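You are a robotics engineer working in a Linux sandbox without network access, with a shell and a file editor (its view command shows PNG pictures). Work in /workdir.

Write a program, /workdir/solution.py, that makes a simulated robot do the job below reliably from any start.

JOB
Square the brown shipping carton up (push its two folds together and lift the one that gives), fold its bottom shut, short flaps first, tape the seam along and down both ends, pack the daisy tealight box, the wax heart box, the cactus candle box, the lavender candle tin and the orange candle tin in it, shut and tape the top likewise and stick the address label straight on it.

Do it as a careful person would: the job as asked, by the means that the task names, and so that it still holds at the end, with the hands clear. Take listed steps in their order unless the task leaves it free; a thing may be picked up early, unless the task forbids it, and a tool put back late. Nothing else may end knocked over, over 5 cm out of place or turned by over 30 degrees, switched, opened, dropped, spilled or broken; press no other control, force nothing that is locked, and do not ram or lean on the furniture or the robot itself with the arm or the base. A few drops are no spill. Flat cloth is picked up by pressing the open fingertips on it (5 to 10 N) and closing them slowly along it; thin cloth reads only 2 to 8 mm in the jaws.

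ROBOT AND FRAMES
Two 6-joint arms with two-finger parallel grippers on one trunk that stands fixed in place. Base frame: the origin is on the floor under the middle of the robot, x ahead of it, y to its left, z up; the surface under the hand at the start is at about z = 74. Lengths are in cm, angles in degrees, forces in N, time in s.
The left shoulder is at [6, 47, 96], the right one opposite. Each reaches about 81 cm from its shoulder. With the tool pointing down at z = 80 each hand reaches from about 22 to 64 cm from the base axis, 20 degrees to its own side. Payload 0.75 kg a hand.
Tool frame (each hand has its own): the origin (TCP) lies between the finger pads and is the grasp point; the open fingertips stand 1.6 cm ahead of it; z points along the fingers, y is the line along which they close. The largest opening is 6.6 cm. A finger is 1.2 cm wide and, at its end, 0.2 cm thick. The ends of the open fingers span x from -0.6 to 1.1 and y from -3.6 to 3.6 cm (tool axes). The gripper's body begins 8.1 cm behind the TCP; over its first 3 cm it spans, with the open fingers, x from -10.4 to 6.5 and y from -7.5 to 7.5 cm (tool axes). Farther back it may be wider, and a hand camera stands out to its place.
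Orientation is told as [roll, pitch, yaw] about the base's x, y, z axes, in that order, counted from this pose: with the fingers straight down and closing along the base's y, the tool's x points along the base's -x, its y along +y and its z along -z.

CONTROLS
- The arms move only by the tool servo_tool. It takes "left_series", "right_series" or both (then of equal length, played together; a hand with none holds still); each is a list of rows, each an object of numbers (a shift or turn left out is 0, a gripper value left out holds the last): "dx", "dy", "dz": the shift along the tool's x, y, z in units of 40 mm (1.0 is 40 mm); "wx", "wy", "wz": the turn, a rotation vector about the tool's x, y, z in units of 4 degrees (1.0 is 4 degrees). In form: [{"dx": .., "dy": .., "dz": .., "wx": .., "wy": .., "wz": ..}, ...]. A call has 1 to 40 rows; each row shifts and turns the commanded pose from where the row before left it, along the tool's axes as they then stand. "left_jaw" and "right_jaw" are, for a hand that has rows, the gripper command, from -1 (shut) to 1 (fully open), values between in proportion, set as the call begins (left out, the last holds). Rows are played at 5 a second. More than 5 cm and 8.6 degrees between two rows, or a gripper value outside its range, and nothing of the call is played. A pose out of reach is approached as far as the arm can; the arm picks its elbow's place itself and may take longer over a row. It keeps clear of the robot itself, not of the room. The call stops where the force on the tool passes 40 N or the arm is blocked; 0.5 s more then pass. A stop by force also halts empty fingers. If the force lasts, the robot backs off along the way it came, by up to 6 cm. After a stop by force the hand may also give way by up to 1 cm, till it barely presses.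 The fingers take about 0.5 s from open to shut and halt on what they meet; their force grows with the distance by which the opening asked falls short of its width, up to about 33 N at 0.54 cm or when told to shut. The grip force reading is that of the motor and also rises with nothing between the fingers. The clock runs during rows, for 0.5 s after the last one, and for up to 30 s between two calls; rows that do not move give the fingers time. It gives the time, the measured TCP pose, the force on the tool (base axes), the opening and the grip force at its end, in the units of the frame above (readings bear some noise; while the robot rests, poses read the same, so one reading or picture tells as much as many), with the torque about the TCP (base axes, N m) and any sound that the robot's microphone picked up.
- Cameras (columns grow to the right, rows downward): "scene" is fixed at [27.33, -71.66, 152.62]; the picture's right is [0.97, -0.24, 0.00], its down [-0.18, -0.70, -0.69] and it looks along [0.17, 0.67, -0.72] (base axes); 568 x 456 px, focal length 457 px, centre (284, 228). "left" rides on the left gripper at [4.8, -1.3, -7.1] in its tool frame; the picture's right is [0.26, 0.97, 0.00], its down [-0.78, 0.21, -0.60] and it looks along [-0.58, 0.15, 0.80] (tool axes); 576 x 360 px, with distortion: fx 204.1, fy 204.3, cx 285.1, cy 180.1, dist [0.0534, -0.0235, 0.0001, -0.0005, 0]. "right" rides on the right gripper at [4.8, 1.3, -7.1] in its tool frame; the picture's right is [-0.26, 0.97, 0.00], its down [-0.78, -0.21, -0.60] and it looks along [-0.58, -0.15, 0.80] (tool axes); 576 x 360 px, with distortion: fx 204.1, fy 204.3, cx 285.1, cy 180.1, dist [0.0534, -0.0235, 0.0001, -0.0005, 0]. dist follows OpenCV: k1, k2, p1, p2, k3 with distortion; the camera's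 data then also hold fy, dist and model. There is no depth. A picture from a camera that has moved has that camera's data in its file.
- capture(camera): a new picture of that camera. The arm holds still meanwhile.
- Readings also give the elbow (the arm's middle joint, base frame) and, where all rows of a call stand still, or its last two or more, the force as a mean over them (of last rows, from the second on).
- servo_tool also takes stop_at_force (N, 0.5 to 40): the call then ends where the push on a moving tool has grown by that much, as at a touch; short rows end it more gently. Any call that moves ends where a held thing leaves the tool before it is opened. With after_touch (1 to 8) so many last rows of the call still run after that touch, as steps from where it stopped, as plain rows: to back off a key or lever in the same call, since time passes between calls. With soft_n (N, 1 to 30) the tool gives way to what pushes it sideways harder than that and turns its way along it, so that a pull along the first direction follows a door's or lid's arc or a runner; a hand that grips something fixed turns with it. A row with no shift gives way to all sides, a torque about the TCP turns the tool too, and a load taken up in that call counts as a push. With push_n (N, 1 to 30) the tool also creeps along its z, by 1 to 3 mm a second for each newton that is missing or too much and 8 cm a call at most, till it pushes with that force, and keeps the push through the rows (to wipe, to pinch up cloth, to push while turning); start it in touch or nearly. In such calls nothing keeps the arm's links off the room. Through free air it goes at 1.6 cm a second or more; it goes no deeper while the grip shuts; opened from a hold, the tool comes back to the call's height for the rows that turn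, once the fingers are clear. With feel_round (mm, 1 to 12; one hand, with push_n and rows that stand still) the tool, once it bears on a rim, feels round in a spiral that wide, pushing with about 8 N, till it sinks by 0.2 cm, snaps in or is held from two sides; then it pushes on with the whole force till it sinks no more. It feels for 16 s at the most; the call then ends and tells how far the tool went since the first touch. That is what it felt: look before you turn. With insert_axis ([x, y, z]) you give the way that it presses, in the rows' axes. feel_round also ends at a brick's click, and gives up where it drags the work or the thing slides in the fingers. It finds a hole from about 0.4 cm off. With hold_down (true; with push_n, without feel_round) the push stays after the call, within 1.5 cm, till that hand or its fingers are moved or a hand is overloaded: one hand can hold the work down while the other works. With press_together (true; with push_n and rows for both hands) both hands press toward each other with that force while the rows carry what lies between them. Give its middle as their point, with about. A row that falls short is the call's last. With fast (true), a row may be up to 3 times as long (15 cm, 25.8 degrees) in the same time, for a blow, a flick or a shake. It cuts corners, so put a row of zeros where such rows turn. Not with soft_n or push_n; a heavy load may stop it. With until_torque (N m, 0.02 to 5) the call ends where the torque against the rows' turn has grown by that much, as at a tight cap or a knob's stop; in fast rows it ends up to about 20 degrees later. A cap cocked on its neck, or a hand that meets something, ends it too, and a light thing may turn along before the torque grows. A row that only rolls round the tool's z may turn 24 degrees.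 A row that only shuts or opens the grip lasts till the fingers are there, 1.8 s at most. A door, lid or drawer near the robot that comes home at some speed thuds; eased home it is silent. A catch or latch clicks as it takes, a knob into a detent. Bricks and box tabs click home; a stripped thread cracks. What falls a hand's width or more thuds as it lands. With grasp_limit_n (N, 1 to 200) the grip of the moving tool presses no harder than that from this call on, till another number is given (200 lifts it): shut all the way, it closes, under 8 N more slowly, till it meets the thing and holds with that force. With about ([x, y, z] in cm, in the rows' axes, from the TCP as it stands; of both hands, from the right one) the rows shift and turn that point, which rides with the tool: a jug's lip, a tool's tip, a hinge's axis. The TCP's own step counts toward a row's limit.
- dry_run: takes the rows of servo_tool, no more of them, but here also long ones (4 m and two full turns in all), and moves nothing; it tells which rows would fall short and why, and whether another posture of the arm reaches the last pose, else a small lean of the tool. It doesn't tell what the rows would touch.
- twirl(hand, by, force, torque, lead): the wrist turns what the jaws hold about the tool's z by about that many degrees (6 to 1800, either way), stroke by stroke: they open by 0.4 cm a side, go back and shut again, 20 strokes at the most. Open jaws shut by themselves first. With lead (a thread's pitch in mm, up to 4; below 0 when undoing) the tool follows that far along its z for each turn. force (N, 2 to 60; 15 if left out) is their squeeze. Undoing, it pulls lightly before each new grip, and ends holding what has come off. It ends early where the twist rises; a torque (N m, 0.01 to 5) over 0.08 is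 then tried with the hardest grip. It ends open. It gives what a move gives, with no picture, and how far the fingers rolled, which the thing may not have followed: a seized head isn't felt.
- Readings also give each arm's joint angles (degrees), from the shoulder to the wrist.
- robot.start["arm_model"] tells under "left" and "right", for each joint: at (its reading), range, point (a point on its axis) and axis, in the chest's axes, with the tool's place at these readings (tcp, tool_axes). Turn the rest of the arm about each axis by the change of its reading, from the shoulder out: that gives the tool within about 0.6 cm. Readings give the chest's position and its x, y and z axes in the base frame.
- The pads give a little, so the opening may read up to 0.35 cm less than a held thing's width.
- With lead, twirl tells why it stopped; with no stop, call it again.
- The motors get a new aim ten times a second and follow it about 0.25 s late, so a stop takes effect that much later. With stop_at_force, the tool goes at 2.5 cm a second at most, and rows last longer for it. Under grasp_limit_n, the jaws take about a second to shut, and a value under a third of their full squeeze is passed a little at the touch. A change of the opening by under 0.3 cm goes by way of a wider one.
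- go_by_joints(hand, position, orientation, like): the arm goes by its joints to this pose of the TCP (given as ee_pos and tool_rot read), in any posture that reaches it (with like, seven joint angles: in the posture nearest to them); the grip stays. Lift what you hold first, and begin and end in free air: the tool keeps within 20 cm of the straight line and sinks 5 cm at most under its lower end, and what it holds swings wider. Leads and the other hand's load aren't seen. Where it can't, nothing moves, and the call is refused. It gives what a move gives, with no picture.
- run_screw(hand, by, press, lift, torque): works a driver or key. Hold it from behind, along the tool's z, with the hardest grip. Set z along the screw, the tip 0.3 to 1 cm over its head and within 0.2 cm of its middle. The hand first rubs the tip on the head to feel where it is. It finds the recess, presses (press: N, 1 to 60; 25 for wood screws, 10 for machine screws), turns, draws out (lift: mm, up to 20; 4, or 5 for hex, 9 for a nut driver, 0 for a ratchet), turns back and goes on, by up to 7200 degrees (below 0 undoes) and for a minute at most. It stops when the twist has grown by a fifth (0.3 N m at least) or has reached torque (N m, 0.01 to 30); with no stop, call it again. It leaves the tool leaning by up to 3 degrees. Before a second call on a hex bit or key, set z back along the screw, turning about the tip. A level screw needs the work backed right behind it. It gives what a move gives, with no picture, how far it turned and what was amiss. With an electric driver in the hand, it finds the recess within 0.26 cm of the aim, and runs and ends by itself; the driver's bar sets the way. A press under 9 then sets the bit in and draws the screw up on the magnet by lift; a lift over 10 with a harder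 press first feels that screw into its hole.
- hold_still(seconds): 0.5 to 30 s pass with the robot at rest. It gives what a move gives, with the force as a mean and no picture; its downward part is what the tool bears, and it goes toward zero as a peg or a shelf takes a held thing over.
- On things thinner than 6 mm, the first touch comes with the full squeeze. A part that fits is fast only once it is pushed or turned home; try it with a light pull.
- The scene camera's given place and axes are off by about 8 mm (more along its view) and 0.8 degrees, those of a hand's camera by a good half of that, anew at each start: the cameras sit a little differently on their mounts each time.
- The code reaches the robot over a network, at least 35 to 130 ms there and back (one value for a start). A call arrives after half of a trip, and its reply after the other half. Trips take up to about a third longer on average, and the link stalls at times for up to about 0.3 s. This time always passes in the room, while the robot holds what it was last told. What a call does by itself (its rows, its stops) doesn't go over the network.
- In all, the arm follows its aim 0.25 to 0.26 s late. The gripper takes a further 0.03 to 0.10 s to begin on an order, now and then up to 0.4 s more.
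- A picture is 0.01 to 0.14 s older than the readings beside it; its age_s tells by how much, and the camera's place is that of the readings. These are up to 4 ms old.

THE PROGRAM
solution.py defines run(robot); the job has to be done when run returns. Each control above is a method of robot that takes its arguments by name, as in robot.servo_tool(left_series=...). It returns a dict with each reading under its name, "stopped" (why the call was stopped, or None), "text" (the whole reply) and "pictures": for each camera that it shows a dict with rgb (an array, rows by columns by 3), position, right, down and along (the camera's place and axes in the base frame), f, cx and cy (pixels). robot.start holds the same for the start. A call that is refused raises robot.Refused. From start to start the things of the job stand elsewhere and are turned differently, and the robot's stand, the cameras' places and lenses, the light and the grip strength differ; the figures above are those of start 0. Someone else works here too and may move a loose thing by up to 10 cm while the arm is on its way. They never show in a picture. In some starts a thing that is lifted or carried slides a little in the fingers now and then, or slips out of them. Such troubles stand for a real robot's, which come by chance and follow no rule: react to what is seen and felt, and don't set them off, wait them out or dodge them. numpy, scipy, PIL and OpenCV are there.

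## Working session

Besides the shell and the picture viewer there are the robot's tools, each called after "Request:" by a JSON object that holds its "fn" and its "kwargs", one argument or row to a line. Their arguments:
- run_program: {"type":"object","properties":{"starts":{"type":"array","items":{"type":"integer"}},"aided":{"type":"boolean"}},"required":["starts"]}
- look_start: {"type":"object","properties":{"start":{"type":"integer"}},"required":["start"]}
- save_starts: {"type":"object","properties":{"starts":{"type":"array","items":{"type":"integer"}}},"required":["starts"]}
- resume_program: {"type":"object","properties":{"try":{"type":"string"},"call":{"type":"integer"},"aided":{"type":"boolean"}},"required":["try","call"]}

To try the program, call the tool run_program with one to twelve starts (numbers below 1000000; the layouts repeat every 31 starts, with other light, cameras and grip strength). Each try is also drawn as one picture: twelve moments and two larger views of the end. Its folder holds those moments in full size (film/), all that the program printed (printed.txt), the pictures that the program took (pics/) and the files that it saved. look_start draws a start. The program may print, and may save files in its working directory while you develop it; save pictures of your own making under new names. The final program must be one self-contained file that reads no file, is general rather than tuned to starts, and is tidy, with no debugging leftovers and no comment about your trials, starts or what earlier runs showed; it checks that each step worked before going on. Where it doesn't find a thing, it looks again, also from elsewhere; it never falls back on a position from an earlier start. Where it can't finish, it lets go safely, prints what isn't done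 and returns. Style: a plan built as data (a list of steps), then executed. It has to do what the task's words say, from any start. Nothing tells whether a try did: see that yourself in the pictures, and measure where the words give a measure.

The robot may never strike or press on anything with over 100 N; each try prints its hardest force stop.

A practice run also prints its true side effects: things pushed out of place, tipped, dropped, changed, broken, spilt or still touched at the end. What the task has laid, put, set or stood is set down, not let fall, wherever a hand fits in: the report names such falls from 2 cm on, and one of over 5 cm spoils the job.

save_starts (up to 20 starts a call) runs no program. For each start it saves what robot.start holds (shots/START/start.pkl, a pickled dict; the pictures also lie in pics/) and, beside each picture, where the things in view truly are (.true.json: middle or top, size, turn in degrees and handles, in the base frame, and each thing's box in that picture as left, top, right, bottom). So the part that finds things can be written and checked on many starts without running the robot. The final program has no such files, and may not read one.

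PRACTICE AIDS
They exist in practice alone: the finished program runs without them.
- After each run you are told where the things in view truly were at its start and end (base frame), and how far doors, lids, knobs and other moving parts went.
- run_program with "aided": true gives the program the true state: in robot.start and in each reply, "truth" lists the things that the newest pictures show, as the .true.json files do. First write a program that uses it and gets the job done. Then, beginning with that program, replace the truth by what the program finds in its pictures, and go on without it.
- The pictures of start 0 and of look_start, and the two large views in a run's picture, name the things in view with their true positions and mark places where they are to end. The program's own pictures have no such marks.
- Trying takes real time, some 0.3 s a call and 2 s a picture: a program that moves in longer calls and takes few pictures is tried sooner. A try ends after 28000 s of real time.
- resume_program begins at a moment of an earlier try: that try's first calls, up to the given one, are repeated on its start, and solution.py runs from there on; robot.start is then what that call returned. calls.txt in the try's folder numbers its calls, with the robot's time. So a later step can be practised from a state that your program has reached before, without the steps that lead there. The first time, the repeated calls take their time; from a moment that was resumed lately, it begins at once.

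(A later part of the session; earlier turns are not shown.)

Request:
{"fn": "run_program", "kwargs": {
  "starts": [11,25],
  "aided": true
}}

```text
start 11: the program ran to its end; ended at 95 s after 56 calls; force stops 1, the hardest at 40 N; side effects: parcel gun is still touched; picture: runs/032_start11/film.png
truly, at the start (base frame, cm): brown shipping carton middle [41.7, -11.5, 74.2], turned -84.0 degrees; daisy tealight box middle [42.2, 21.9, 75.2], turned -75.0 degrees; brown shipping carton inside top [37.3, -11.9, 82.8], turned -84.0 degrees; wax heart box middle [33.7, 25.1, 75.3], turned -82.0 degrees; cactus candle box middle [31.8, 11.5, 76.0], turned -38.0 degrees; lavender candle tin middle [46.2, 9.4, 75.9], turned -85.0 degrees; orange candle tin middle [59.5, 24.9, 75.9], turned 122.0 degrees; address label middle [57.1, 12.1, 81.5], turned -80.0 degrees; brown shipping carton left bottom flap middle [32.4, -8.9, 74.9], turned to 0.0 degrees (shut 90.0, open 0.0); brown shipping carton front bottom flap middle [32.4, -12.4, 74.2], turned to 0.0 degrees (shut 90.0, open 0.0); brown shipping carton left wall middle [41.4, -8.0, 74.9], turned to 2.0 degrees (shut 90.0, open 0.0); brown shipping carton back bottom flap middle [34.0, -29.3, 75.2], turned to 0.0 degrees (shut 90.0, open 0.0); brown shipping carton left top flap middle [50.3, -7.1, 74.9], turned to 0.0 degrees (shut 90.0, open 0.0); label feeder middle [59.7, 12.6, 77.7], turned -80.0 degrees; brown shipping carton front top flap middle [51.1, -10.6, 74.2], turned to 0.0 degrees (shut 90.0, open 0.0); brown shipping carton back wall middle [43.4, -28.4, 75.2], turned to 178.0 degrees (shut 90.0, open 0.0)
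truly, at the end (base frame, cm): brown shipping carton middle [41.7, -11.5, 74.2], turned -84.0 degrees; daisy tealight box middle [42.2, 21.9, 75.2], turned -75.0 degrees; brown shipping carton inside top [37.3, -11.9, 82.8], turned -84.0 degrees; wax heart box middle [33.7, 25.1, 75.3], turned -82.0 degrees; cactus candle box middle [31.8, 11.5, 76.0], turned -38.0 degrees; lavender candle tin middle [46.2, 9.4, 75.9], turned -85.0 degrees; orange candle tin middle [59.5, 24.9, 75.9], turned 122.0 degrees; address label middle [57.1, 12.1, 81.5], turned -80.0 degrees; red tape gun middle [46.5, -49.1, 76.9], turned 16.0 degrees; brown shipping carton right wall middle [43.7, -31.9, 74.5], turned to 2.0 degrees (shut 90.0, open 0.0); brown shipping carton right bottom flap middle [34.8, -32.8, 74.5], turned to -0.0 degrees (shut 90.0, open 0.0); brown shipping carton back wall middle [43.4, -28.4, 75.2], turned to 178.0 degrees (shut 90.0, open 0.0); brown shipping carton back bottom flap middle [34.0, -29.3, 75.2], turned to 0.0 degrees (shut 90.0, open 0.0); brown shipping carton back top flap middle [52.7, -27.5, 75.2], turned to 0.0 degrees (shut 90.0, open 0.0); tissue paper box middle [44.8, -86.0, 76.5], turned -92.0 degrees; brown shipping carton front bottom flap middle [32.4, -12.4, 74.2], turned to 0.0 degrees (shut 90.0, open 0.0)
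truly, parts that move: brown shipping carton left bottom flap turns from 90 (shut) to 0 (open) degrees: 0 at the start, 0 to 0 on the way, 0 at the end; brown shipping carton front bottom flap turns from 90 (shut) to 0 (open) degrees: 0 at the start, 0 to 0 on the way, 0 at the end; brown shipping carton left wall turns from 90 (shut) to 0 (open) degrees: 2 at the start, 2 to 2 on the way, 2 at the end; brown shipping carton back bottom flap turns from 90 (shut) to 0 (open) degrees: 0 at the start, 0 to 0 on the way, 0 at the end; brown shipping carton left top flap turns from 90 (shut) to 0 (open) degrees: 0 at the start, 0 to 0 on the way, 0 at the end; brown shipping carton front top flap turns from 90 (shut) to 0 (open) degrees: 0 at the start, 0 to 0 on the way, 0 at the end; brown shipping carton back wall turns from 90 (shut) to 0 (open) degrees: 178 at the start, 178 to 178 on the way, 178 at the end; brown shipping carton back top flap turns from 90 (shut) to 0 (open) degrees: 0 at the start, 0 to 0 on the way, 0 at the end

start 25: the program ran to its end; ended at 69 s after 41 calls; force stops 0; side effects: none; picture: runs/032_start25/film.png
truly, at the start (base frame, cm): brown shipping carton middle [39.3, -13.8, 74.2], turned -90.0 degrees; daisy tealight box middle [44.6, 23.4, 75.2], turned -91.0 degrees; brown shipping carton inside top [34.8, -13.8, 82.8], turned -90.0 degrees; wax heart box middle [36.4, 25.7, 75.3], turned 75.0 degrees; cactus candle box middle [32.4, 14.3, 76.0], turned -109.0 degrees; lavender candle tin middle [43.3, 10.6, 75.9], turned 161.0 degrees; orange candle tin middle [57.3, 26.3, 75.9], turned 52.0 degrees; address label middle [57.0, 12.8, 81.5], turned -96.0 degrees; brown shipping carton left bottom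 flap middle [30.3, -10.2, 74.9], turned to 0.0 degrees (shut 90.0, open 0.0); brown shipping carton left wall middle [39.3, -10.3, 74.9], turned to 2.0 degrees (shut 90.0, open 0.0); brown shipping carton front bottom flap middle [29.9, -13.8, 74.2], turned to 0.0 degrees (shut 90.0, open 0.0); brown shipping carton left top flap middle [48.3, -10.3, 74.9], turned to 0.0 degrees (shut 90.0, open 0.0); label feeder middle [59.6, 12.6, 77.7], turned -96.0 degrees; brown shipping carton front top flap middle [48.7, -13.8, 74.2], turned to 0.0 degrees (shut 90.0, open 0.0); brown shipping carton back bottom flap middle [29.9, -30.7, 75.2], turned to 0.0 degrees (shut 90.0, open 0.0); brown shipping carton back wall middle [39.3, -30.8, 75.2], turned to 178.0 degrees (shut 90.0, open 0.0)
truly, at the end (base frame, cm): brown shipping carton middle [39.3, -13.8, 74.2], turned -90.0 degrees; daisy tealight box middle [44.6, 23.4, 75.2], turned -91.0 degrees; brown shipping carton inside top [34.8, -13.8, 82.8], turned -90.0 degrees; wax heart box middle [36.4, 25.7, 75.3], turned 75.0 degrees; cactus candle box middle [32.4, 14.3, 76.0], turned -109.0 degrees; lavender candle tin middle [43.3, 10.6, 75.9], turned 161.0 degrees; orange candle tin middle [57.3, 26.3, 75.9], turned 52.0 degrees; address label middle [57.0, 12.8, 81.5], turned -96.0 degrees; red tape gun middle [53.3, -51.3, 76.9], turned -7.0 degrees; brown shipping carton right top flap middle [48.3, -34.3, 74.5], turned to -0.0 degrees (shut 90.0, open 0.0); brown shipping carton back top flap middle [48.7, -30.8, 75.2], turned to 0.0 degrees (shut 90.0, open 0.0); brown shipping carton back wall middle [39.3, -30.8, 75.2], turned to 178.0 degrees (shut 90.0, open 0.0); brown shipping carton right bottom flap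 middle [30.3, -34.3, 74.5], turned to -0.0 degrees (shut 90.0, open 0.0); brown shipping carton back bottom flap middle [29.9, -30.7, 75.2], turned to 0.0 degrees (shut 90.0, open 0.0); tissue paper box middle [44.8, -86.0, 76.5], turned -92.0 degrees; brown shipping carton front top flap middle [48.7, -13.8, 74.2], turned to 0.0 degrees (shut 90.0, open 0.0)
truly, parts that move: brown shipping carton left bottom flap turns from 90 (shut) to 0 (open) degrees: 0 at the start, 0 to 0 on the way, 0 at the end; brown shipping carton left wall turns from 90 (shut) to 0 (open) degrees: 2 at the start, 2 to 2 on the way, 2 at the end; brown shipping carton front bottom flap turns from 90 (shut) to 0 (open) degrees: 0 at the start, 0 to 0 on the way, 0 at the end; brown shipping carton left top flap turns from 90 (shut) to 0 (open) degrees: 0 at the start, 0 to 0 on the way, 0 at the end; brown shipping carton front top flap turns from 90 (shut) to 0 (open) degrees: 0 at the start, 0 to 0 on the way, 0 at the end; brown shipping carton back bottom flap turns from 90 (shut) to 0 (open) degrees: 0 at the start, 0 to 0 on the way, 0 at the end; brown shipping carton back wall turns from 90 (shut) to 0 (open) degrees: 178 at the start, 178 to 178 on the way, 178 at the end; brown shipping carton right wall turns from 90 (shut) to 0 (open) degrees: 2 at the start, 2 to 2 on the way, 2 at the end
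```

```bash
cd /workdir && dev/lg $(dev/last 2) | sed 's/array//g; s/np.float64//g'; dev/lg | sed 's/array//g; s/np.float64//g'
```

```text
0 4.5 0 [([ 4.6, 0.4, -0.2]), (-0.4), ([ 4.3, 0.5, -0.2]), (12.5), ([ 3.9, 0.3, -0.1]), (35.1)] 2.2 28.2 [-13. 15. 105. -0. 61. -31.]
20 4.5 -0.8 [([ 4.6, -0.3, -0.2]), (19.8), ([ 4.1, -0.3, -0.2]), (33.3), ([ 4. , -0.3, -0.1]), (40.8)] 2.14 27.7 [-19. 5. 119. 18. 41. -49.]
20 4.5 0 [([ 4.5, 0.5, -0.1]), (19.6), ([ 4.3, 0.5, -0.1]), (32.3), ([ 4.1, 0.4, -0.1]), (36.7)] 2.16 27.8 [-18. 6. 121. 19. 39. -49.]
20 5.3 1.1 [([ 5.1, 0.8, -0.1]), (20.5), ([ 4.9, 0.9, -0.1]), (31.0), ([ 4.7, 1. , -0.1]), (33.5)] 2.16 27.5 [-16. 7. 121. 19. 37. -48.]
35 4.5 0 [([ 4.6, 0.3, -0.3]), (34.9), ([ 4.6, 0.3, -0.2]), (35.2), ([ 4.5, 0.4, -0.1]), (35.5)] 2.2 28.2 [-18. 1. 133. 50. 23. -74.]
35 4.5 1.0 [([ 4.9, 0.8, -0.2]), (35.5), ([ 4.8, 0.9, -0.2]), (35.4), ([ 4.7, 1. , -0. ]), (35.3)] 2.18 27.5 [-16. 2. 135. 54. 21. -78.]
 TEXT 55 ['stopped in row 1 (right hand): the force on the tool passed its limit at 40 N (the readings are from after the stop); the commanded pose is now the measured one']
STOP stopped in row 1 (right hand): the force on the tool passed its limit at 40 N (the readings are from after the stop); the commanded pose is now the measured one
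#56 | l tip=[ 43.9 46.6 110.8] e=[-0.3 -0. 0.7] F=[5 1 5] | r tip=[ 43.7 -51.8 74.8] e=[0. 0. 0.] F=[0 0 3]
#56 t=95.1 carton [41.7, -11.5, 74.2] yaw -84.0 tilt 0 | rB -0 fB 0 bB 0 bT 0
ABORT stopped
0 4.5 0 [([ 4.3, 0.3, -0.1]), (-0.4), ([ 4.1, 0.2, -0.1]), (10.3), ([3.5, 0.1, 0. ]), (32.2)] 2.16 33.2 [-8. 19. 98. -0. 63. 1.]
20 4.5 -0.8 [([ 4.3, -0.5, -0. ]), (19.5), ([ 3.9, -0.5, -0. ]), (30.2), ([ 3.6, -0.5, 0. ]), (42.1)] 2.15 32.3 [ -7. 8. 115. -1. 37. 3.]
20 4.5 0 [([ 4.4, 0.4, -0.1]), (19.5), ([4.1, 0.2, 0. ]), (30.4), ([ 3.9, 0.3, -0. ]), (37.3)] 2.2 32.9 [ -6. 9. 116. -2. 35. 4.]
20 5.3 1.1 [([ 5. , 0.8, -0.1]), (20.6), ([ 4.8, 0.8, -0.1]), (29.2), ([4.7, 0.9, 0. ]), (33.9)] 2.18 32.6 [ -6. 12. 115. -2. 34. 5.]
 TEXT 40 ["right hand out of reach, approached as far as the arm can: row 1 (row 1: the arm can't take that pose from this posture; short by 0.7 cm and 1.0 degrees)"]
STOP None
#41 | l tip=[ 44.4 46.8 110.7] e=[-0.1 0.1 0.7] F=[2 0 0] | r tip=[ 49. -52.2 81.4] e=[0. 0. 0.] F=[1 0 4]
#41 t=68.3 carton [39.3, -13.8, 74.2] yaw -90.0 tilt 0 | rB -0 bB 0 rT -0 bT 0
ABORT stopped
```

```bash
cd /workdir; ls; ls dev runs
```

```text
dev
pics
runs
shots
solution.py
start0
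tmp
dev:
cal1.py
cal2.py
cal3.py
camu.py
core.py
core2.py
e1.py
e10.py
e11.py
e12.py
e2.py
e3.py
e4.py
e5.py
e6.py
e7.py
e8.py
e9.py
gunrec.py
last
lg
lib0.py
mk
mock.py
mont.py
steps.py

runs:
002_start1
004_start23
005_start23
006_start11
007_start11
008_start11
009_start11
011_start11
011_start25
012_start11
012_start25
013_start11
014_start11
015_start11
016_start11
017_start11
018_start11
019_start11
020_start11
021_start11
022_start11
023_start11
024_start11
025_start11
026_start11
027_start11
028_start11
029_start11
030_start11
031_start11
032_start11
032_start25
```

```bash
cd /workdir; cat dev/core.py; cat dev/core2.py; cat dev/mk dev/lg dev/last
```

```text
import numpy as np, time, json
from scipy.spatial.transform import Rotation as Rot
np.set_printoptions(precision=2, suppress=True, linewidth=200)
R0 = np.diag([-1., 1., -1.]); HANDS=('left','right'); UP=np.array([0,0,1.])
def V(*a): return np.array(a, float)
def unit(a): a=np.asarray(a,float); return a/np.linalg.norm(a)
def rpy(r, p, y): return Rot.from_euler('xyz', [r, p, y], degrees=True).as_matrix() @ R0
def to_rpy(R): return Rot.from_matrix(R @ R0).as_euler('xyz', degrees=True)
def rot(axis, deg): return Rot.from_rotvec(unit(axis) * np.radians(deg)).as_matrix()
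def rvec(R): return np.degrees(Rot.from_matrix(R).as_rotvec())
def sind(a): return np.sin(np.radians(a))
def cosd(a): return np.cos(np.radians(a))
def frame(z, y):
    z=unit(z); y=unit(y-z*(z@y)); return np.c_[np.cross(y,z),y,z]
def tip(p,R,off=(0,0,1.6)): return (np.asarray(p,float)-R@V(*off),R)
SH={'left':V(6,47,96),'right':V(6,-47,96)}; SG={'left':-1,'right':1}
L1,L2,L3,KINK=30.59,30.0,20.0,11.3
def fk(h,q):
    """q: six angles as read"""
    s=SG[h]; Ra=rot(UP,s*q[0]); Y=V(0,1,0)
    e=SH[h]+Ra@rot(Y,q[1]+KINK)@V(0,0,L1); Rf=Ra@rot(Y,q[1]+q[2]); w=e+Rf@V(0,0,L2)
    R=Rf@rot(UP,s*q[3])@rot(Y,q[4])@rot(UP,s*q[5]); return w+R@V(0,0,L3),R
def ik(h,p,R,flip=False):
    s=SG[h]; w=p-R[:,2]*L3-SH[h]; d=np.linalg.norm(w); a=np.degrees(np.arctan2(w[1],w[0]))
    b=np.degrees(np.arccos(np.clip((d*d-L1*L1-L2*L2)/(2*L1*L2),-1,1)))
    q2=np.degrees(np.arctan2(np.hypot(w[0],w[1]),w[2])-np.arctan2(L2*sind(b),L1+L2*cosd(b)))-KINK; q3=b+KINK
    M=(rot(UP,a)@rot((0,1,0),q2+q3)).T@R
    q5=np.degrees(np.arccos(np.clip(M[2,2],-1,1))); f=-1 if flip else 1
    q4=np.degrees(np.arctan2(f*M[1,2],f*M[0,2])); q6=np.degrees(np.arctan2(f*M[2,1],-f*M[2,0]))
    return V(s*a,q2,q3,s*q4,f*q5,s*q6),d
def blend(A,B,t):
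    return A[0]+(B[0]-A[0])*t, A[1]@Rot.from_rotvec(Rot.from_matrix(A[1].T@B[1]).as_rotvec()*t).as_matrix()
def log(*a):
    with open('log.txt','a') as f: print(*a,file=f)
class Bot:
    def __init__(s, robot, n0=0, cmds=None):
        s.r = robot; s.last = robot.start; s.n = n0; s.T={}; s.hist={}
        s.cmd = {h: s.pose(h) for h in HANDS}
        if cmds:
            import pickle; s.cmd,s.T=pickle.load(open(cmds+'/cmds.pkl','rb'))[n0]
        s.took(robot.start,0)
    def took(s,r,k=1):
        import pickle
        s.last={**s.last,**r}; s.n+=k
        for t in r.get('truth') or []: s.T[t['name'].replace('brown shipping ','').replace('carton ','')]=dict(t,n=s.n)
        s.hist[s.n]=(dict(s.cmd),dict(s.T)); pickle.dump(s.hist,open('cmds.pkl','wb'))
        with open('rec.pkl','ab') as f: pickle.dump((s.n,dict(s.cmd),{k:v for k,v in r.items() if k!='pictures'}),f)
        return r
    def pose(s, h): return V(*s.last[h + '_ee_pos']), rpy(*s.last[h + '_tool_rot'])
    def q(s,h): return np.delete(V(*s.last[h+'_joint angles']),2)
    def show(s, tag='', hs=HANDS):
        for h in hs:
            p, R = s.pose(h); c, Rc = s.cmd[h]
            log(f"#{s.n} {tag} {h[0]} t={s.last['clock']} tip={p+R[:,2]*1.6} err={p-c} aerr={rvec(R@Rc.T).round(1)} F={s.last[h+'_force']} M={s.last[h+'_moment']} w={s.last[h+'_grip_width']} q={s.q(h).round().astype(int)}")
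    def rows(s, h, poses):
        p, R = s.cmd[h]; out = []
        for q, Q in poses:
            d = R.T @ (q - p) / 4; w = rvec(R.T @ Q) / 4
            out.append(dict(zip(('dx', 'dy', 'dz', 'wx', 'wy', 'wz'), map(float, np.r_[d, w])))); p, R = q, Q
        return out
    def play(s, left=None, right=None, **kw):
        n = len(left or right)
        for h, P in (('left', left), ('right', right)):
            if P:
                d=max(ik(h,*x)[1] for x in P)
                if d>59: log('REACH',h,d)
        for i in range(0, n, 40):
            a = {}
            for h, P in (('left', left), ('right', right)):
                if P: a[h + '_series'] = s.rows(h, P[i:i + 40]); s.cmd[h] = P[i:i + 40][-1]
            s.took(s.r.servo_tool(**a, **kw))
            extra=[l for l in s.last['text'].split('\n') if not l.startswith(('left_','right_','clock','chest','left joints','right joints','truth','stops so far'))]
            if extra: log('  TEXT',s.n,[e[:400] for e in extra])
            if s.last['stopped']:
                log('STOP', s.last['stopped'])
                for h, P in (('left', left), ('right', right)):
                    if P: s.cmd[h] = s.pose(h)
                break
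        return s.last
    def path(s, left=None, right=None, v=3., w=7., hold=0, **kw):
        W={h:[s.cmd[h]]+list(t) for h,t in (('left', left), ('right', right)) if t is not None}
        P={h:[] for h in W}
        for i in range(len(next(iter(W.values())))-1):
            n=1
            for h,x in W.items():
                n=max(n,int(np.ceil(np.linalg.norm(x[i+1][0]-x[i][0])/v)),int(np.ceil(np.linalg.norm(rvec(x[i][1].T@x[i+1][1]))/w)))
            for h,x in W.items(): P[h]+=[blend(x[i],x[i+1],k/n) for k in range(1,n+1)]
        for h in P: P[h]+=[P[h][-1]]*hold
        return s.play(**P,**kw)
    def move(s,left=None,right=None,**kw): return s.path(left and [left],right and [right],**kw)
    def shift(s,left=None,right=None,**kw):
        return s.move(**{h:(s.cmd[h][0]+V(*d),s.cmd[h][1]) for h,d in(('left',left),('right',right)) if d is not None},**kw)
    def jaw(s,left=None,right=None,hold=2,**kw):
        a={}
        for h,w in(('left',left),('right',right)):
            if w is not None: a[h]=s.cmd[h]; a[h+'_jaw']=float(np.clip(w/3.3-1,-1,1))
        return s.move(**a,hold=hold,**kw)
    def cap(s, c):
        import cv2
        s.took(s.r.capture(camera=c)); p=s.last['pictures'][c]
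        cv2.imwrite(f'c{s.n:03d}_{c[0]}.png',p['rgb'][...,::-1]); json.dump({k:(v.tolist() if hasattr(v,'tolist') else v) for k,v in p.items() if k!='rgb'},open(f'c{s.n:03d}_{c[0]}.json','w'))
        return p
    def carton(s,tag=''):
        T={k:t for k,t in s.T.items() if t['n']==s.n}; o=f'#{s.n} {tag} t={s.last["clock"]}'
        for k in('carton','red tape gun'):
            if k in T: t=T[k]; o+=f" {k[-6:]} {t['centre']} yaw {t['yaw']} tilt {t['tilt']} {t.get('handles','')}"
        for k in('left wall','right wall','back wall'):
            if k in T: o+=f" | {k[0]}W {T[k]['centre']} {T[k]['now']}"
        o+=' |'
        for e in('bottom','top'):
            for k in('left','right','front','back'):
                if f'{k} {e} flap' in T: o+=f" {k[0]}{e[0].upper()} {T[f'{k} {e} flap']['now']:.0f}"
        log(o)

    def gun(s,tag=''):
        t=s.T['red tape gun']; p,R=s.pose('right'); c=V(*t['centre']); h=V(*t['handles'][0])
        log(f"#{s.n} {tag} gun(n={t['n']}) c={c} h={h} yaw={t['yaw']} tilt={t['tilt']} z={t['foot_top_z']} inhand h={R.T@(h-p)} c={R.T@(c-p)} fw={s.last['right_finger_force']}")
    def jpath(s,h,goals,dq=7.):
        q0=ik(h,*s.cmd[h])[0]; out=[]
        for g in goals:
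            q1,d=ik(h,*g)
            if d>60 or abs(q1[3])>170 or abs(q1[5])>170 or q1[4]>124 or q1[4]<10: log('BAD goal',h,q1,d)
            n=int(np.ceil(np.abs(q1-q0).max()/1.))+1
            out+=[fk(h,q0+(q1-q0)*k/n) for k in range(1,n+1)]; q0=q1
        return out
    def go(s,left=None,right=None,v=3.5,w=7.5,**kw):
        P={}
        for h,g in(('left',left),('right',right)):
            if g is None: continue
            fine=s.jpath(h,g if isinstance(g,list) else [g]); cur=s.cmd[h]; o=[]
            for a,nx in zip(fine,fine[1:]):
                if np.linalg.norm(nx[0]-cur[0])>v or np.linalg.norm(rvec(cur[1].T@nx[1]))>w: o.append(a); cur=a
            P[h]=o+[fine[-1]]
        n=max(map(len,P.values()))
        return s.play(**{h:x+[x[-1]]*(n-len(x)) for h,x in P.items()},**kw)
    def gunpose(s):
        from scipy.optimize import least_squares
        t=s.T['red tape gun']; c=V(*t['centre']); h=V(*t['handles'][0]); R=s.pose('right')[1]
        X=unit(c-h-R[:,1]*((c-h)@R[:,1])); G0=np.c_[X,np.cross(R[:,1],X),R[:,1]]
        f=lambda x:Rot.from_rotvec(x).as_matrix()@G0
        x=least_squares(lambda x:np.r_[(f(x)@V(9.33,0,1.78)-(c-h))/.05,(np.degrees(np.arccos(-f(x)[2,1]))-t['tilt'])/.4,x*5,(f(x)[:,2]-R[:,1])*40],np.zeros(3)).x
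        return h,f(x)
    def roller(s,tag=''):
        h,G=s.gunpose(); p,R=s.pose('right'); r=h+G@ROL
        log(f"#{s.n} {tag} roller {r} axis {G[:,1]} X {G[:,0]} inhand {R.T@(r-p)} h {R.T@(h-p)} F={s.last['right_force']} M={s.last['right_moment']} w={s.last['right_grip_width']}")
ROL=V(23.55,0,-3.35)

import pickle, cv2
OFFS={11:{'left':V(0,.11,-.33,-1.15,-1.79,2.92),'right':V(-.4,.2,-.55,2.58,-2.65,2.72)},
      25:{'left':V(.75,-.22,.26,-2.83,-2.04,2.52),'right':V(-1.13,-.04,-.31,4.55,.56,-2.47)}}
BASES={11:{'left':V(-1.15,-.36,.17),'right':V(-1.1,-.56,.1)},25:{'left':V(-.88,-.32,.09),'right':V(.09,-.57,.12)}}
FRIC=V(.13,1.0,.45,.2,.3,.25); BIAS=V(0,-.55,0,0,0,0)
def near(h,pose,q0): return min((ik(h,*pose,flip=f) for f in(False,True)),key=lambda x:abs(x[0]-q0).sum())
class Bot(Bot):
    def jpath(s,h,goals):
        q0=s.qd[h]; out=[]
        for g in goals:
            q1=near(h,g,q0)[0] if getattr(s,'flips',0) else ik(h,*g)[0]; n=int(np.ceil(np.abs(q1-q0).max()))+1
            out+=[fk(h,q0+(q1-q0)*k/n) for k in range(1,n+1)]; q0=q1
        return out
    def __init__(s, robot, start=11, n0=0, cmds=None):
        s.r=robot; s.last=robot.start; s.n=n0; s.T={}; s.hist={}; s.off=OFFS[start]
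        s.base=BASES[start]; SH.update({h:V(6,-47*SG[h],96)+s.base[h] for h in HANDS})
        s.cmd={}; s.aim={}; s.qd={}; s.fs={}
        if cmds:
            s.hist={k:x for k,x in pickle.load(open('/workdir/runs/'+cmds+'/cmds.pkl','rb')).items() if k<=n0}
            s.cmd,s.T,s.aim,s.qd,s.fs,s.last=[dict(x) for x in s.hist[n0]]
            for h in HANDS: s.qd[h]=near(h,(s.aim[h][0]+s.base[h],s.aim[h][1]),s.q(h))[0]+s.off[h]-BIAS-FRIC*s.fs[h]; s.cmd[h]=fk(h,s.qd[h])
        else:
            for h in HANDS: s.sync(h); q=s.q(h); s.aim[h]=fk(h,q-(q[1]+q[2]+q[4]-180)*V(0,.78,.22,0,0,0))[0]-s.base[h],R0
        s.took(robot.start,0)
    def sync(s,h):
        s.aim[h]=s.read(h); s.cmd[h]=s.pose(h); s.qd[h]=s.q(h)+s.off[h]; s.fs[h]=np.zeros(6)
    def took(s,r,k=1):
        s.last={**s.last,**r}; s.n+=k
        for t in r.get('truth') or []: s.T[t['name'].replace('brown shipping ','').replace('carton ','')]=dict(t,n=s.n)
        s.hist[s.n]=[dict(x) for x in (s.cmd,s.T,s.aim,s.qd,s.fs,{k:v for k,v in s.last.items() if k not in('pictures','truth','text')})]
        with open('rec.pkl','ab') as f: pickle.dump((s.n,dict(s.cmd),{k:v for k,v in r.items() if k!='pictures'}),f)
        return r
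    def save(s): pickle.dump(s.hist,open('cmds.pkl','wb'))
    def read(s,h): return V(*s.last[h + '_ee_pos']), rpy(*s.last[h + '_tool_rot'])
    def pose(s,h): return fk(h,s.q(h)+s.off[h])
    def step(s,h,pose):
        q,d=near(h,pose,s.qd[h])
        if d>59.8 or q[4]<-100 or q[4]>122 or max(abs(q[3]),abs(q[5]))>170: raise RuntimeError(f'REACH {h} {d} {q}')
        s.fs[h]=np.clip(s.fs[h]+(q-s.qd[h])/.25,-1,1); s.qd[h]=q; s.cmd[h]=pose
        p,R=fk(h,q-s.off[h]+BIAS+FRIC*s.fs[h]); return p-s.base[h],R
    def play(s, left=None, right=None, **kw):
        A={h:[s.aim[h]]+[s.step(h,x) for x in P] for h,P in(('left',left),('right',right)) if P}
        B={h:[] for h in A}
        for i in range(len(left or right)):
            n=max(max(1,int(np.ceil(np.linalg.norm(x[i+1][0]-x[i][0])/4.9)),int(np.ceil(np.linalg.norm(rvec(x[i][1].T@x[i+1][1]))/8.4))) for x in A.values())
            for h,x in A.items(): B[h]+=[blend(x[i],x[i+1],k/n) for k in range(1,n+1)]
        for i in range(0,len(B[h]),40):
            a={}
            for h,P in B.items():
                p,R=s.aim[h]; a[h+'_series']=[]
                for q,Q in P[i:i+40]:
                    a[h+'_series'].append(dict(zip(('dx','dy','dz','wx','wy','wz'),map(float,np.r_[R.T@(q-p)/4,rvec(R.T@Q)/4])))); p,R=q,Q
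                s.aim[h]=p,R
            s.took(s.r.servo_tool(**a,**kw))
            extra=[l for l in s.last['text'].split('\n') if not l.startswith(('left_','right_','clock','chest','left joints','right joints','truth','stops so far'))]
            if extra: log('  TEXT',s.n,[e[:300] for e in extra])
            if s.last['stopped'] or 'out of reach' in s.last['text']:
                log('STOP',s.last['stopped'])
                for h in B: s.sync(h)
                if 'stop_at_force' not in kw: s.cap('scene'); s.show(); s.carton(); raise RuntimeError('stopped')
                break
        return s.last
    def show(s, tag='', hs=HANDS):
        o=f'#{s.n} {tag}'
        for h in hs:
            p,R=s.pose(h); c,Rc=s.cmd[h]
            o+=f" | {h[0]} tip={(p+R[:,2]*1.6).round(1)} e={(p-c).round(1)} F={np.round(s.last[h+'_force']).astype(int)}"
        log(o)
def run(robot):
    b=Bot(robot,**(globals().get('RESUME') or dict(start=11 if robot.start['pictures']['scene']['position'][1]>0 else 25)))
    try: main(b)
    except RuntimeError as e: log('ABORT',e)
    finally: b.save()
def cam_in_tool(h):
    sg = 1 if h == 'left' else -1
    r = V(0.2588*sg, 0.9659, 0); a = V(-0.58, 0.1554*sg, 0.80); a -= r*(a@r); a /= np.linalg.norm(a)
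    return V(4.8, -1.3*sg, -7.1), np.c_[r, np.cross(a, r), a]
def look_pose(h, eye, target, side, up_deg=18):
    a = unit(target - eye); d = unit(side - a*(a@side))
    C = np.c_[np.cross(d, a), d, a] @ rot((1,0,0), -up_deg)
    c, Ct = cam_in_tool(h); R = C @ Ct.T
    return eye - R @ c, R
def box(b):
    if 'right wall' not in b.T: return V(42,-12,87.6),V(0,1,0),V(1,0,0)
    l,r=V(*b.T['left wall']['centre']),V(*b.T['right wall']['centre']); u=unit((l-r)*V(1,1,0)); return (l+r)/2,u,np.cross(u,UP)
def both(b,f,xs,**kw):
    P=[f(x) for x in xs]; return b.play(*[[p[i] for p in P] if P[0][i] is not None else None for i in(0,1)],**kw)
def ikv(h,p,R):
    s=SG[h]; w=p-R[:,:,2]*L3-SH[h]; d=np.linalg.norm(w,axis=1); a=np.arctan2(w[:,1],w[:,0])
    b=np.arccos(np.clip((d*d-L1*L1-L2*L2)/(2*L1*L2),-1,1))
    e=np.arctan2(np.hypot(w[:,0],w[:,1]),w[:,2])-np.arctan2(L2*np.sin(b),L1+L2*np.cos(b))
    F=Rot.from_euler('ZY',np.c_[a,e+b]).as_matrix(); M=F.transpose(0,2,1)@R
    q=np.degrees(np.c_[s*a,e,b,s*np.arctan2(M[:,1,2],M[:,0,2]),np.arccos(M[:,2,2].clip(-1,1)),s*np.arctan2(M[:,2,1],-M[:,2,0])])+V(0,-KINK,KINK,0,0,0)
    return q,d,F[:,:,2]
def spheres(h,w):
    S=[(.2,s*(w/2+.5),-1.5,1.) for s in(-1,1)]+[(.1,s*(w/2+.9),-3.5,1.5) for s in(-1,1)]+[(x,s*(w/2+1.3),-6,1.5) for s in(-1,1) for x in(-1.2,1.2)]
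    S+=[(x,y,-9.3,1.7) for x in(-2,2) for y in(-6,-3,0,3,6)]+[(-5,0,-12.3,2.4),(4.9,1.3*SG[h],-8.4,1.8),(0,0,-13,3.2),(0,0,-17,3.4),(0,0,-20,3.6)]
    return np.array(S+[(x,y,z,1.8) for y in(-1.2,1.2) for x,z in((-8,-12.2),(-10.2,-11.3))])
def sdf(P,bx):
    d=np.abs((P-bx[0])@bx[1])-bx[2]; return np.sqrt((np.maximum(d,0)**2).sum(-1))+np.minimum(d.max(-1),0)
ATT=np.array([rot(UP,az)@rot((0,1,0),l)@rot(UP,r-az)@R0 for l in range(0,91,6) for az in np.linspace(0,360,max(1,int(40*sind(l))),endpoint=False) for r in range(0,360,15)])
def margin(h,p,R,obs,w):
    q,d,f=ikv(h,p,R); S=spheres(h,w); P=p[:,None]+S[:,:3]@R.transpose(0,2,1); slack=np.clip(1.5+S[:,2]*.2,0,2)
    P=np.concatenate([P,(p-R[:,:,2]*L3)[:,None]-f[:,None]*V(6,12,18)[:,None]],1); r=np.r_[S[:,3]-slack,3,3,3]
    m=np.min([(59.5-d)*.7,(q[:,4]-12)/8,(np.where(abs(q[:,5])>125,100,120)-q[:,4])/5,(140-abs(q[:,3]))/8,(165-abs(q[:,5]))/8,(68-q[:,1])/3,(P[...,2]-74-r).min(1)],0)
    for bx in obs: m=np.minimum(m,(sdf(P,bx)-r).min(1))
    return m,q
def choose(h,stages,w=0,cost=None,cands=ATT,off=(0,0,1.6),cap=1.5):
    R=cands; M=np.full(len(R),cap); q0=None
    for p,obs in stages:
        m,q=margin(h,p-R@V(*off),R,obs,w)
        if q0 is None: q0=q
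        M=np.minimum(M,m)-10*(abs(q-q0).max(1)>150); k=M>=M.max()-4; R,M,q0=R[k],M[k],q0[k]
    i=np.argmax(M-(cost(R,q0) if cost else 0)); log('choose',h,M[i].round(1),q0[i].round(),'z',R[i][:,2],'x',R[i][:,0]); return R[i]
def clutter(b):
    return [(V(*t['centre']),rot(UP,t['yaw']),V(*t['size'])/2) for k,t in b.T.items() if k.endswith(('box','tin','feeder','label'))]
def angle_to(R,Q): return np.degrees(np.arccos((((R*Q).sum((1,2))-1)/2).clip(-1,1)))
def fkv(h,q):
    s=SG[h]; q=np.radians(q); A=Rot.from_euler('ZY',np.c_[s*q[:,0],q[:,1]+np.radians(KINK)]).as_matrix(); F=Rot.from_euler('ZY',np.c_[s*q[:,0],q[:,1]+q[:,2]]).as_matrix()
    R=F@Rot.from_euler('ZYZ',q[:,3:]*V(s,1,s)).as_matrix(); return SH[h]+A[:,:,2]*L1+F[:,:,2]*L2+R[:,:,2]*L3,R,F[:,:,2]
def cloud(h,q,S):
    p,R,f=fkv(h,q); P=p[:,None]+S[:,:3]@R.transpose(0,2,1)
    return np.concatenate([P,(p-R[:,:,2]*L3)[:,None]-f[:,None]*V(5,10,15,20,25)[:,None]],1),np.r_[S[:,3],[3]*5]
def full(b,h,w=None):
    w=b.last[h+'_grip_width'] if w is None else w
    return np.r_[spheres(h,w),[(.25,s*(w/2+.2),.9,.7) for s in(-1,1)],getattr(b,'load',{}).get(h,np.zeros((0,4)))]
def clearance(h,q,S,obs,balls):
    P,r=cloud(h,q,S); m=(P[...,2]-74-r).min(1)
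    for bx in obs: m=np.minimum(m,(sdf(P,bx)-r).min(1))
    from scipy.spatial.distance import cdist
    return np.minimum(m,((cdist(P.reshape(-1,3),balls[0])-balls[1]).min(1).reshape(P.shape[:2])-r).min(1))
def route(b,h,goal,obs,w=None,want=2.5):
    o=HANDS[h=='left']; P,r=cloud(o,b.qd[o][None],full(b,o)); balls=P[0],r; S=full(b,h,w)
    q0,q1=b.qd[h],ik(h,*goal)[0]; c0,c1=clearance(h,np.array([q0,q1]),S,obs,balls); W=V(1,1,.8,.35,.35,.25); rng=np.random.default_rng(0)
    def cost(vias):
        N=np.array([q0,*vias,q1]); s=np.r_[0,np.cumsum(np.linalg.norm(np.diff(N,axis=0)*W,axis=1))]; t=np.linspace(0,s[-1],int(s[-1]/2)+3)
        Q=np.array([np.interp(t,s,x) for x in N.T]).T; need=np.minimum(want,np.minimum(c0+.15*t,c1+.15*(s[-1]-t))-.1)
        bad=np.maximum(need-clearance(h,Q,S,obs,balls),0); return s[-1]+40*bad.max()+3*bad.sum(),bad.max()
    best=np.array([q0+(q1-q0)*f for f in(.25,.75)]); bc=cost(best)
    for i in range(400):
        if bc[1]==0 and (i==0 or i>120): break
        x=best+rng.normal(size=(rng.choice([1,2]),6))*rng.choice([2,5,12])/W**.7*(rng.random((2,1))<.75); x=np.clip(x,V(-30,-40,35,-150,14,-165),V(90,66,165,150,110,165)); c=cost(x)
        if c[0]<bc[0]: best,bc=x,c
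    if bc[1]>0 or min(c0,c1)<0: log('route',h,i,np.round([*bc,c0,c1],1))
    return [fk(h,q) for q in best]+[goal]
def travel(b,h,goal,obs,w=None,**kw):
    if w is not None: kw[h+'_jaw']=float(np.clip(w/3.3-1,-1,1))
    return b.go(**{h:route(b,h,goal,obs+clutter(b),w)},**kw)
def armgap(b):
    from scipy.spatial.distance import cdist
    (P,r),(Q,s)=[cloud(h,b.qd[h][None],full(b,h)) for h in HANDS]; return (cdist(P[0],Q[0])-r[:,None]-s).min().round(1)
def box(b,s=1):
    t=b.T['carton']; u=-V(cosd(t['yaw']),sind(t['yaw']),0); v=np.cross(u,UP); return V(*t['centre'])+s*8.675*v,u,v
def ingrip(b):
    h,G=b.gunpose(); p,R=b.pose('right'); return G.T@(p-h),G.T@R
def gunat(g,r,d,lean):
    X=-d*sind(lean)-UP*cosd(lean); Y=np.cross(d,UP); G=np.c_[X,Y,np.cross(X,Y)]; return r+G@(g[0]-ROL),G@g[1]
def rol(b,tag=''):
    if getattr(b,'mock',0): return
    c,u,v=box(b); F=np.c_[u,v,UP]; h,G=b.gunpose(); r=h+G@ROL; t=b.T['carton']
    log(f"#{b.n} {tag} rol {(F.T@(r-c)).round(2)} lean {np.degrees(np.arcsin(-G[:,0]@u)):.0f} F={np.round(b.last['right_force']).astype(int)} M={V(*b.last['right_moment'])@v:.2f} w={b.last['right_grip_width']} box {c.round(1)} {t['yaw']} {t['tilt']}",[round(b.T[k+' bottom flap']['now']) for k in('front','back')],[k for k in b.T if 'tape' in k and 'gun' not in k])
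#!/bin/sh
cd /workdir/dev; cat core.py core2.py "$@" > ../solution.py
python3 mock.py
#!/bin/sh
cd /workdir; cat ${1:-$(dev/last)}/log.txt | sed 's/ pe gun.*\]\] / /; s/| rW[^|]*//; s/| bW[^|]*//; s/  */ /g' | cut -c1-220
#!/bin/bash
ls -d /workdir/runs/*/ | sort | tail -${1:-1} | head -1
```

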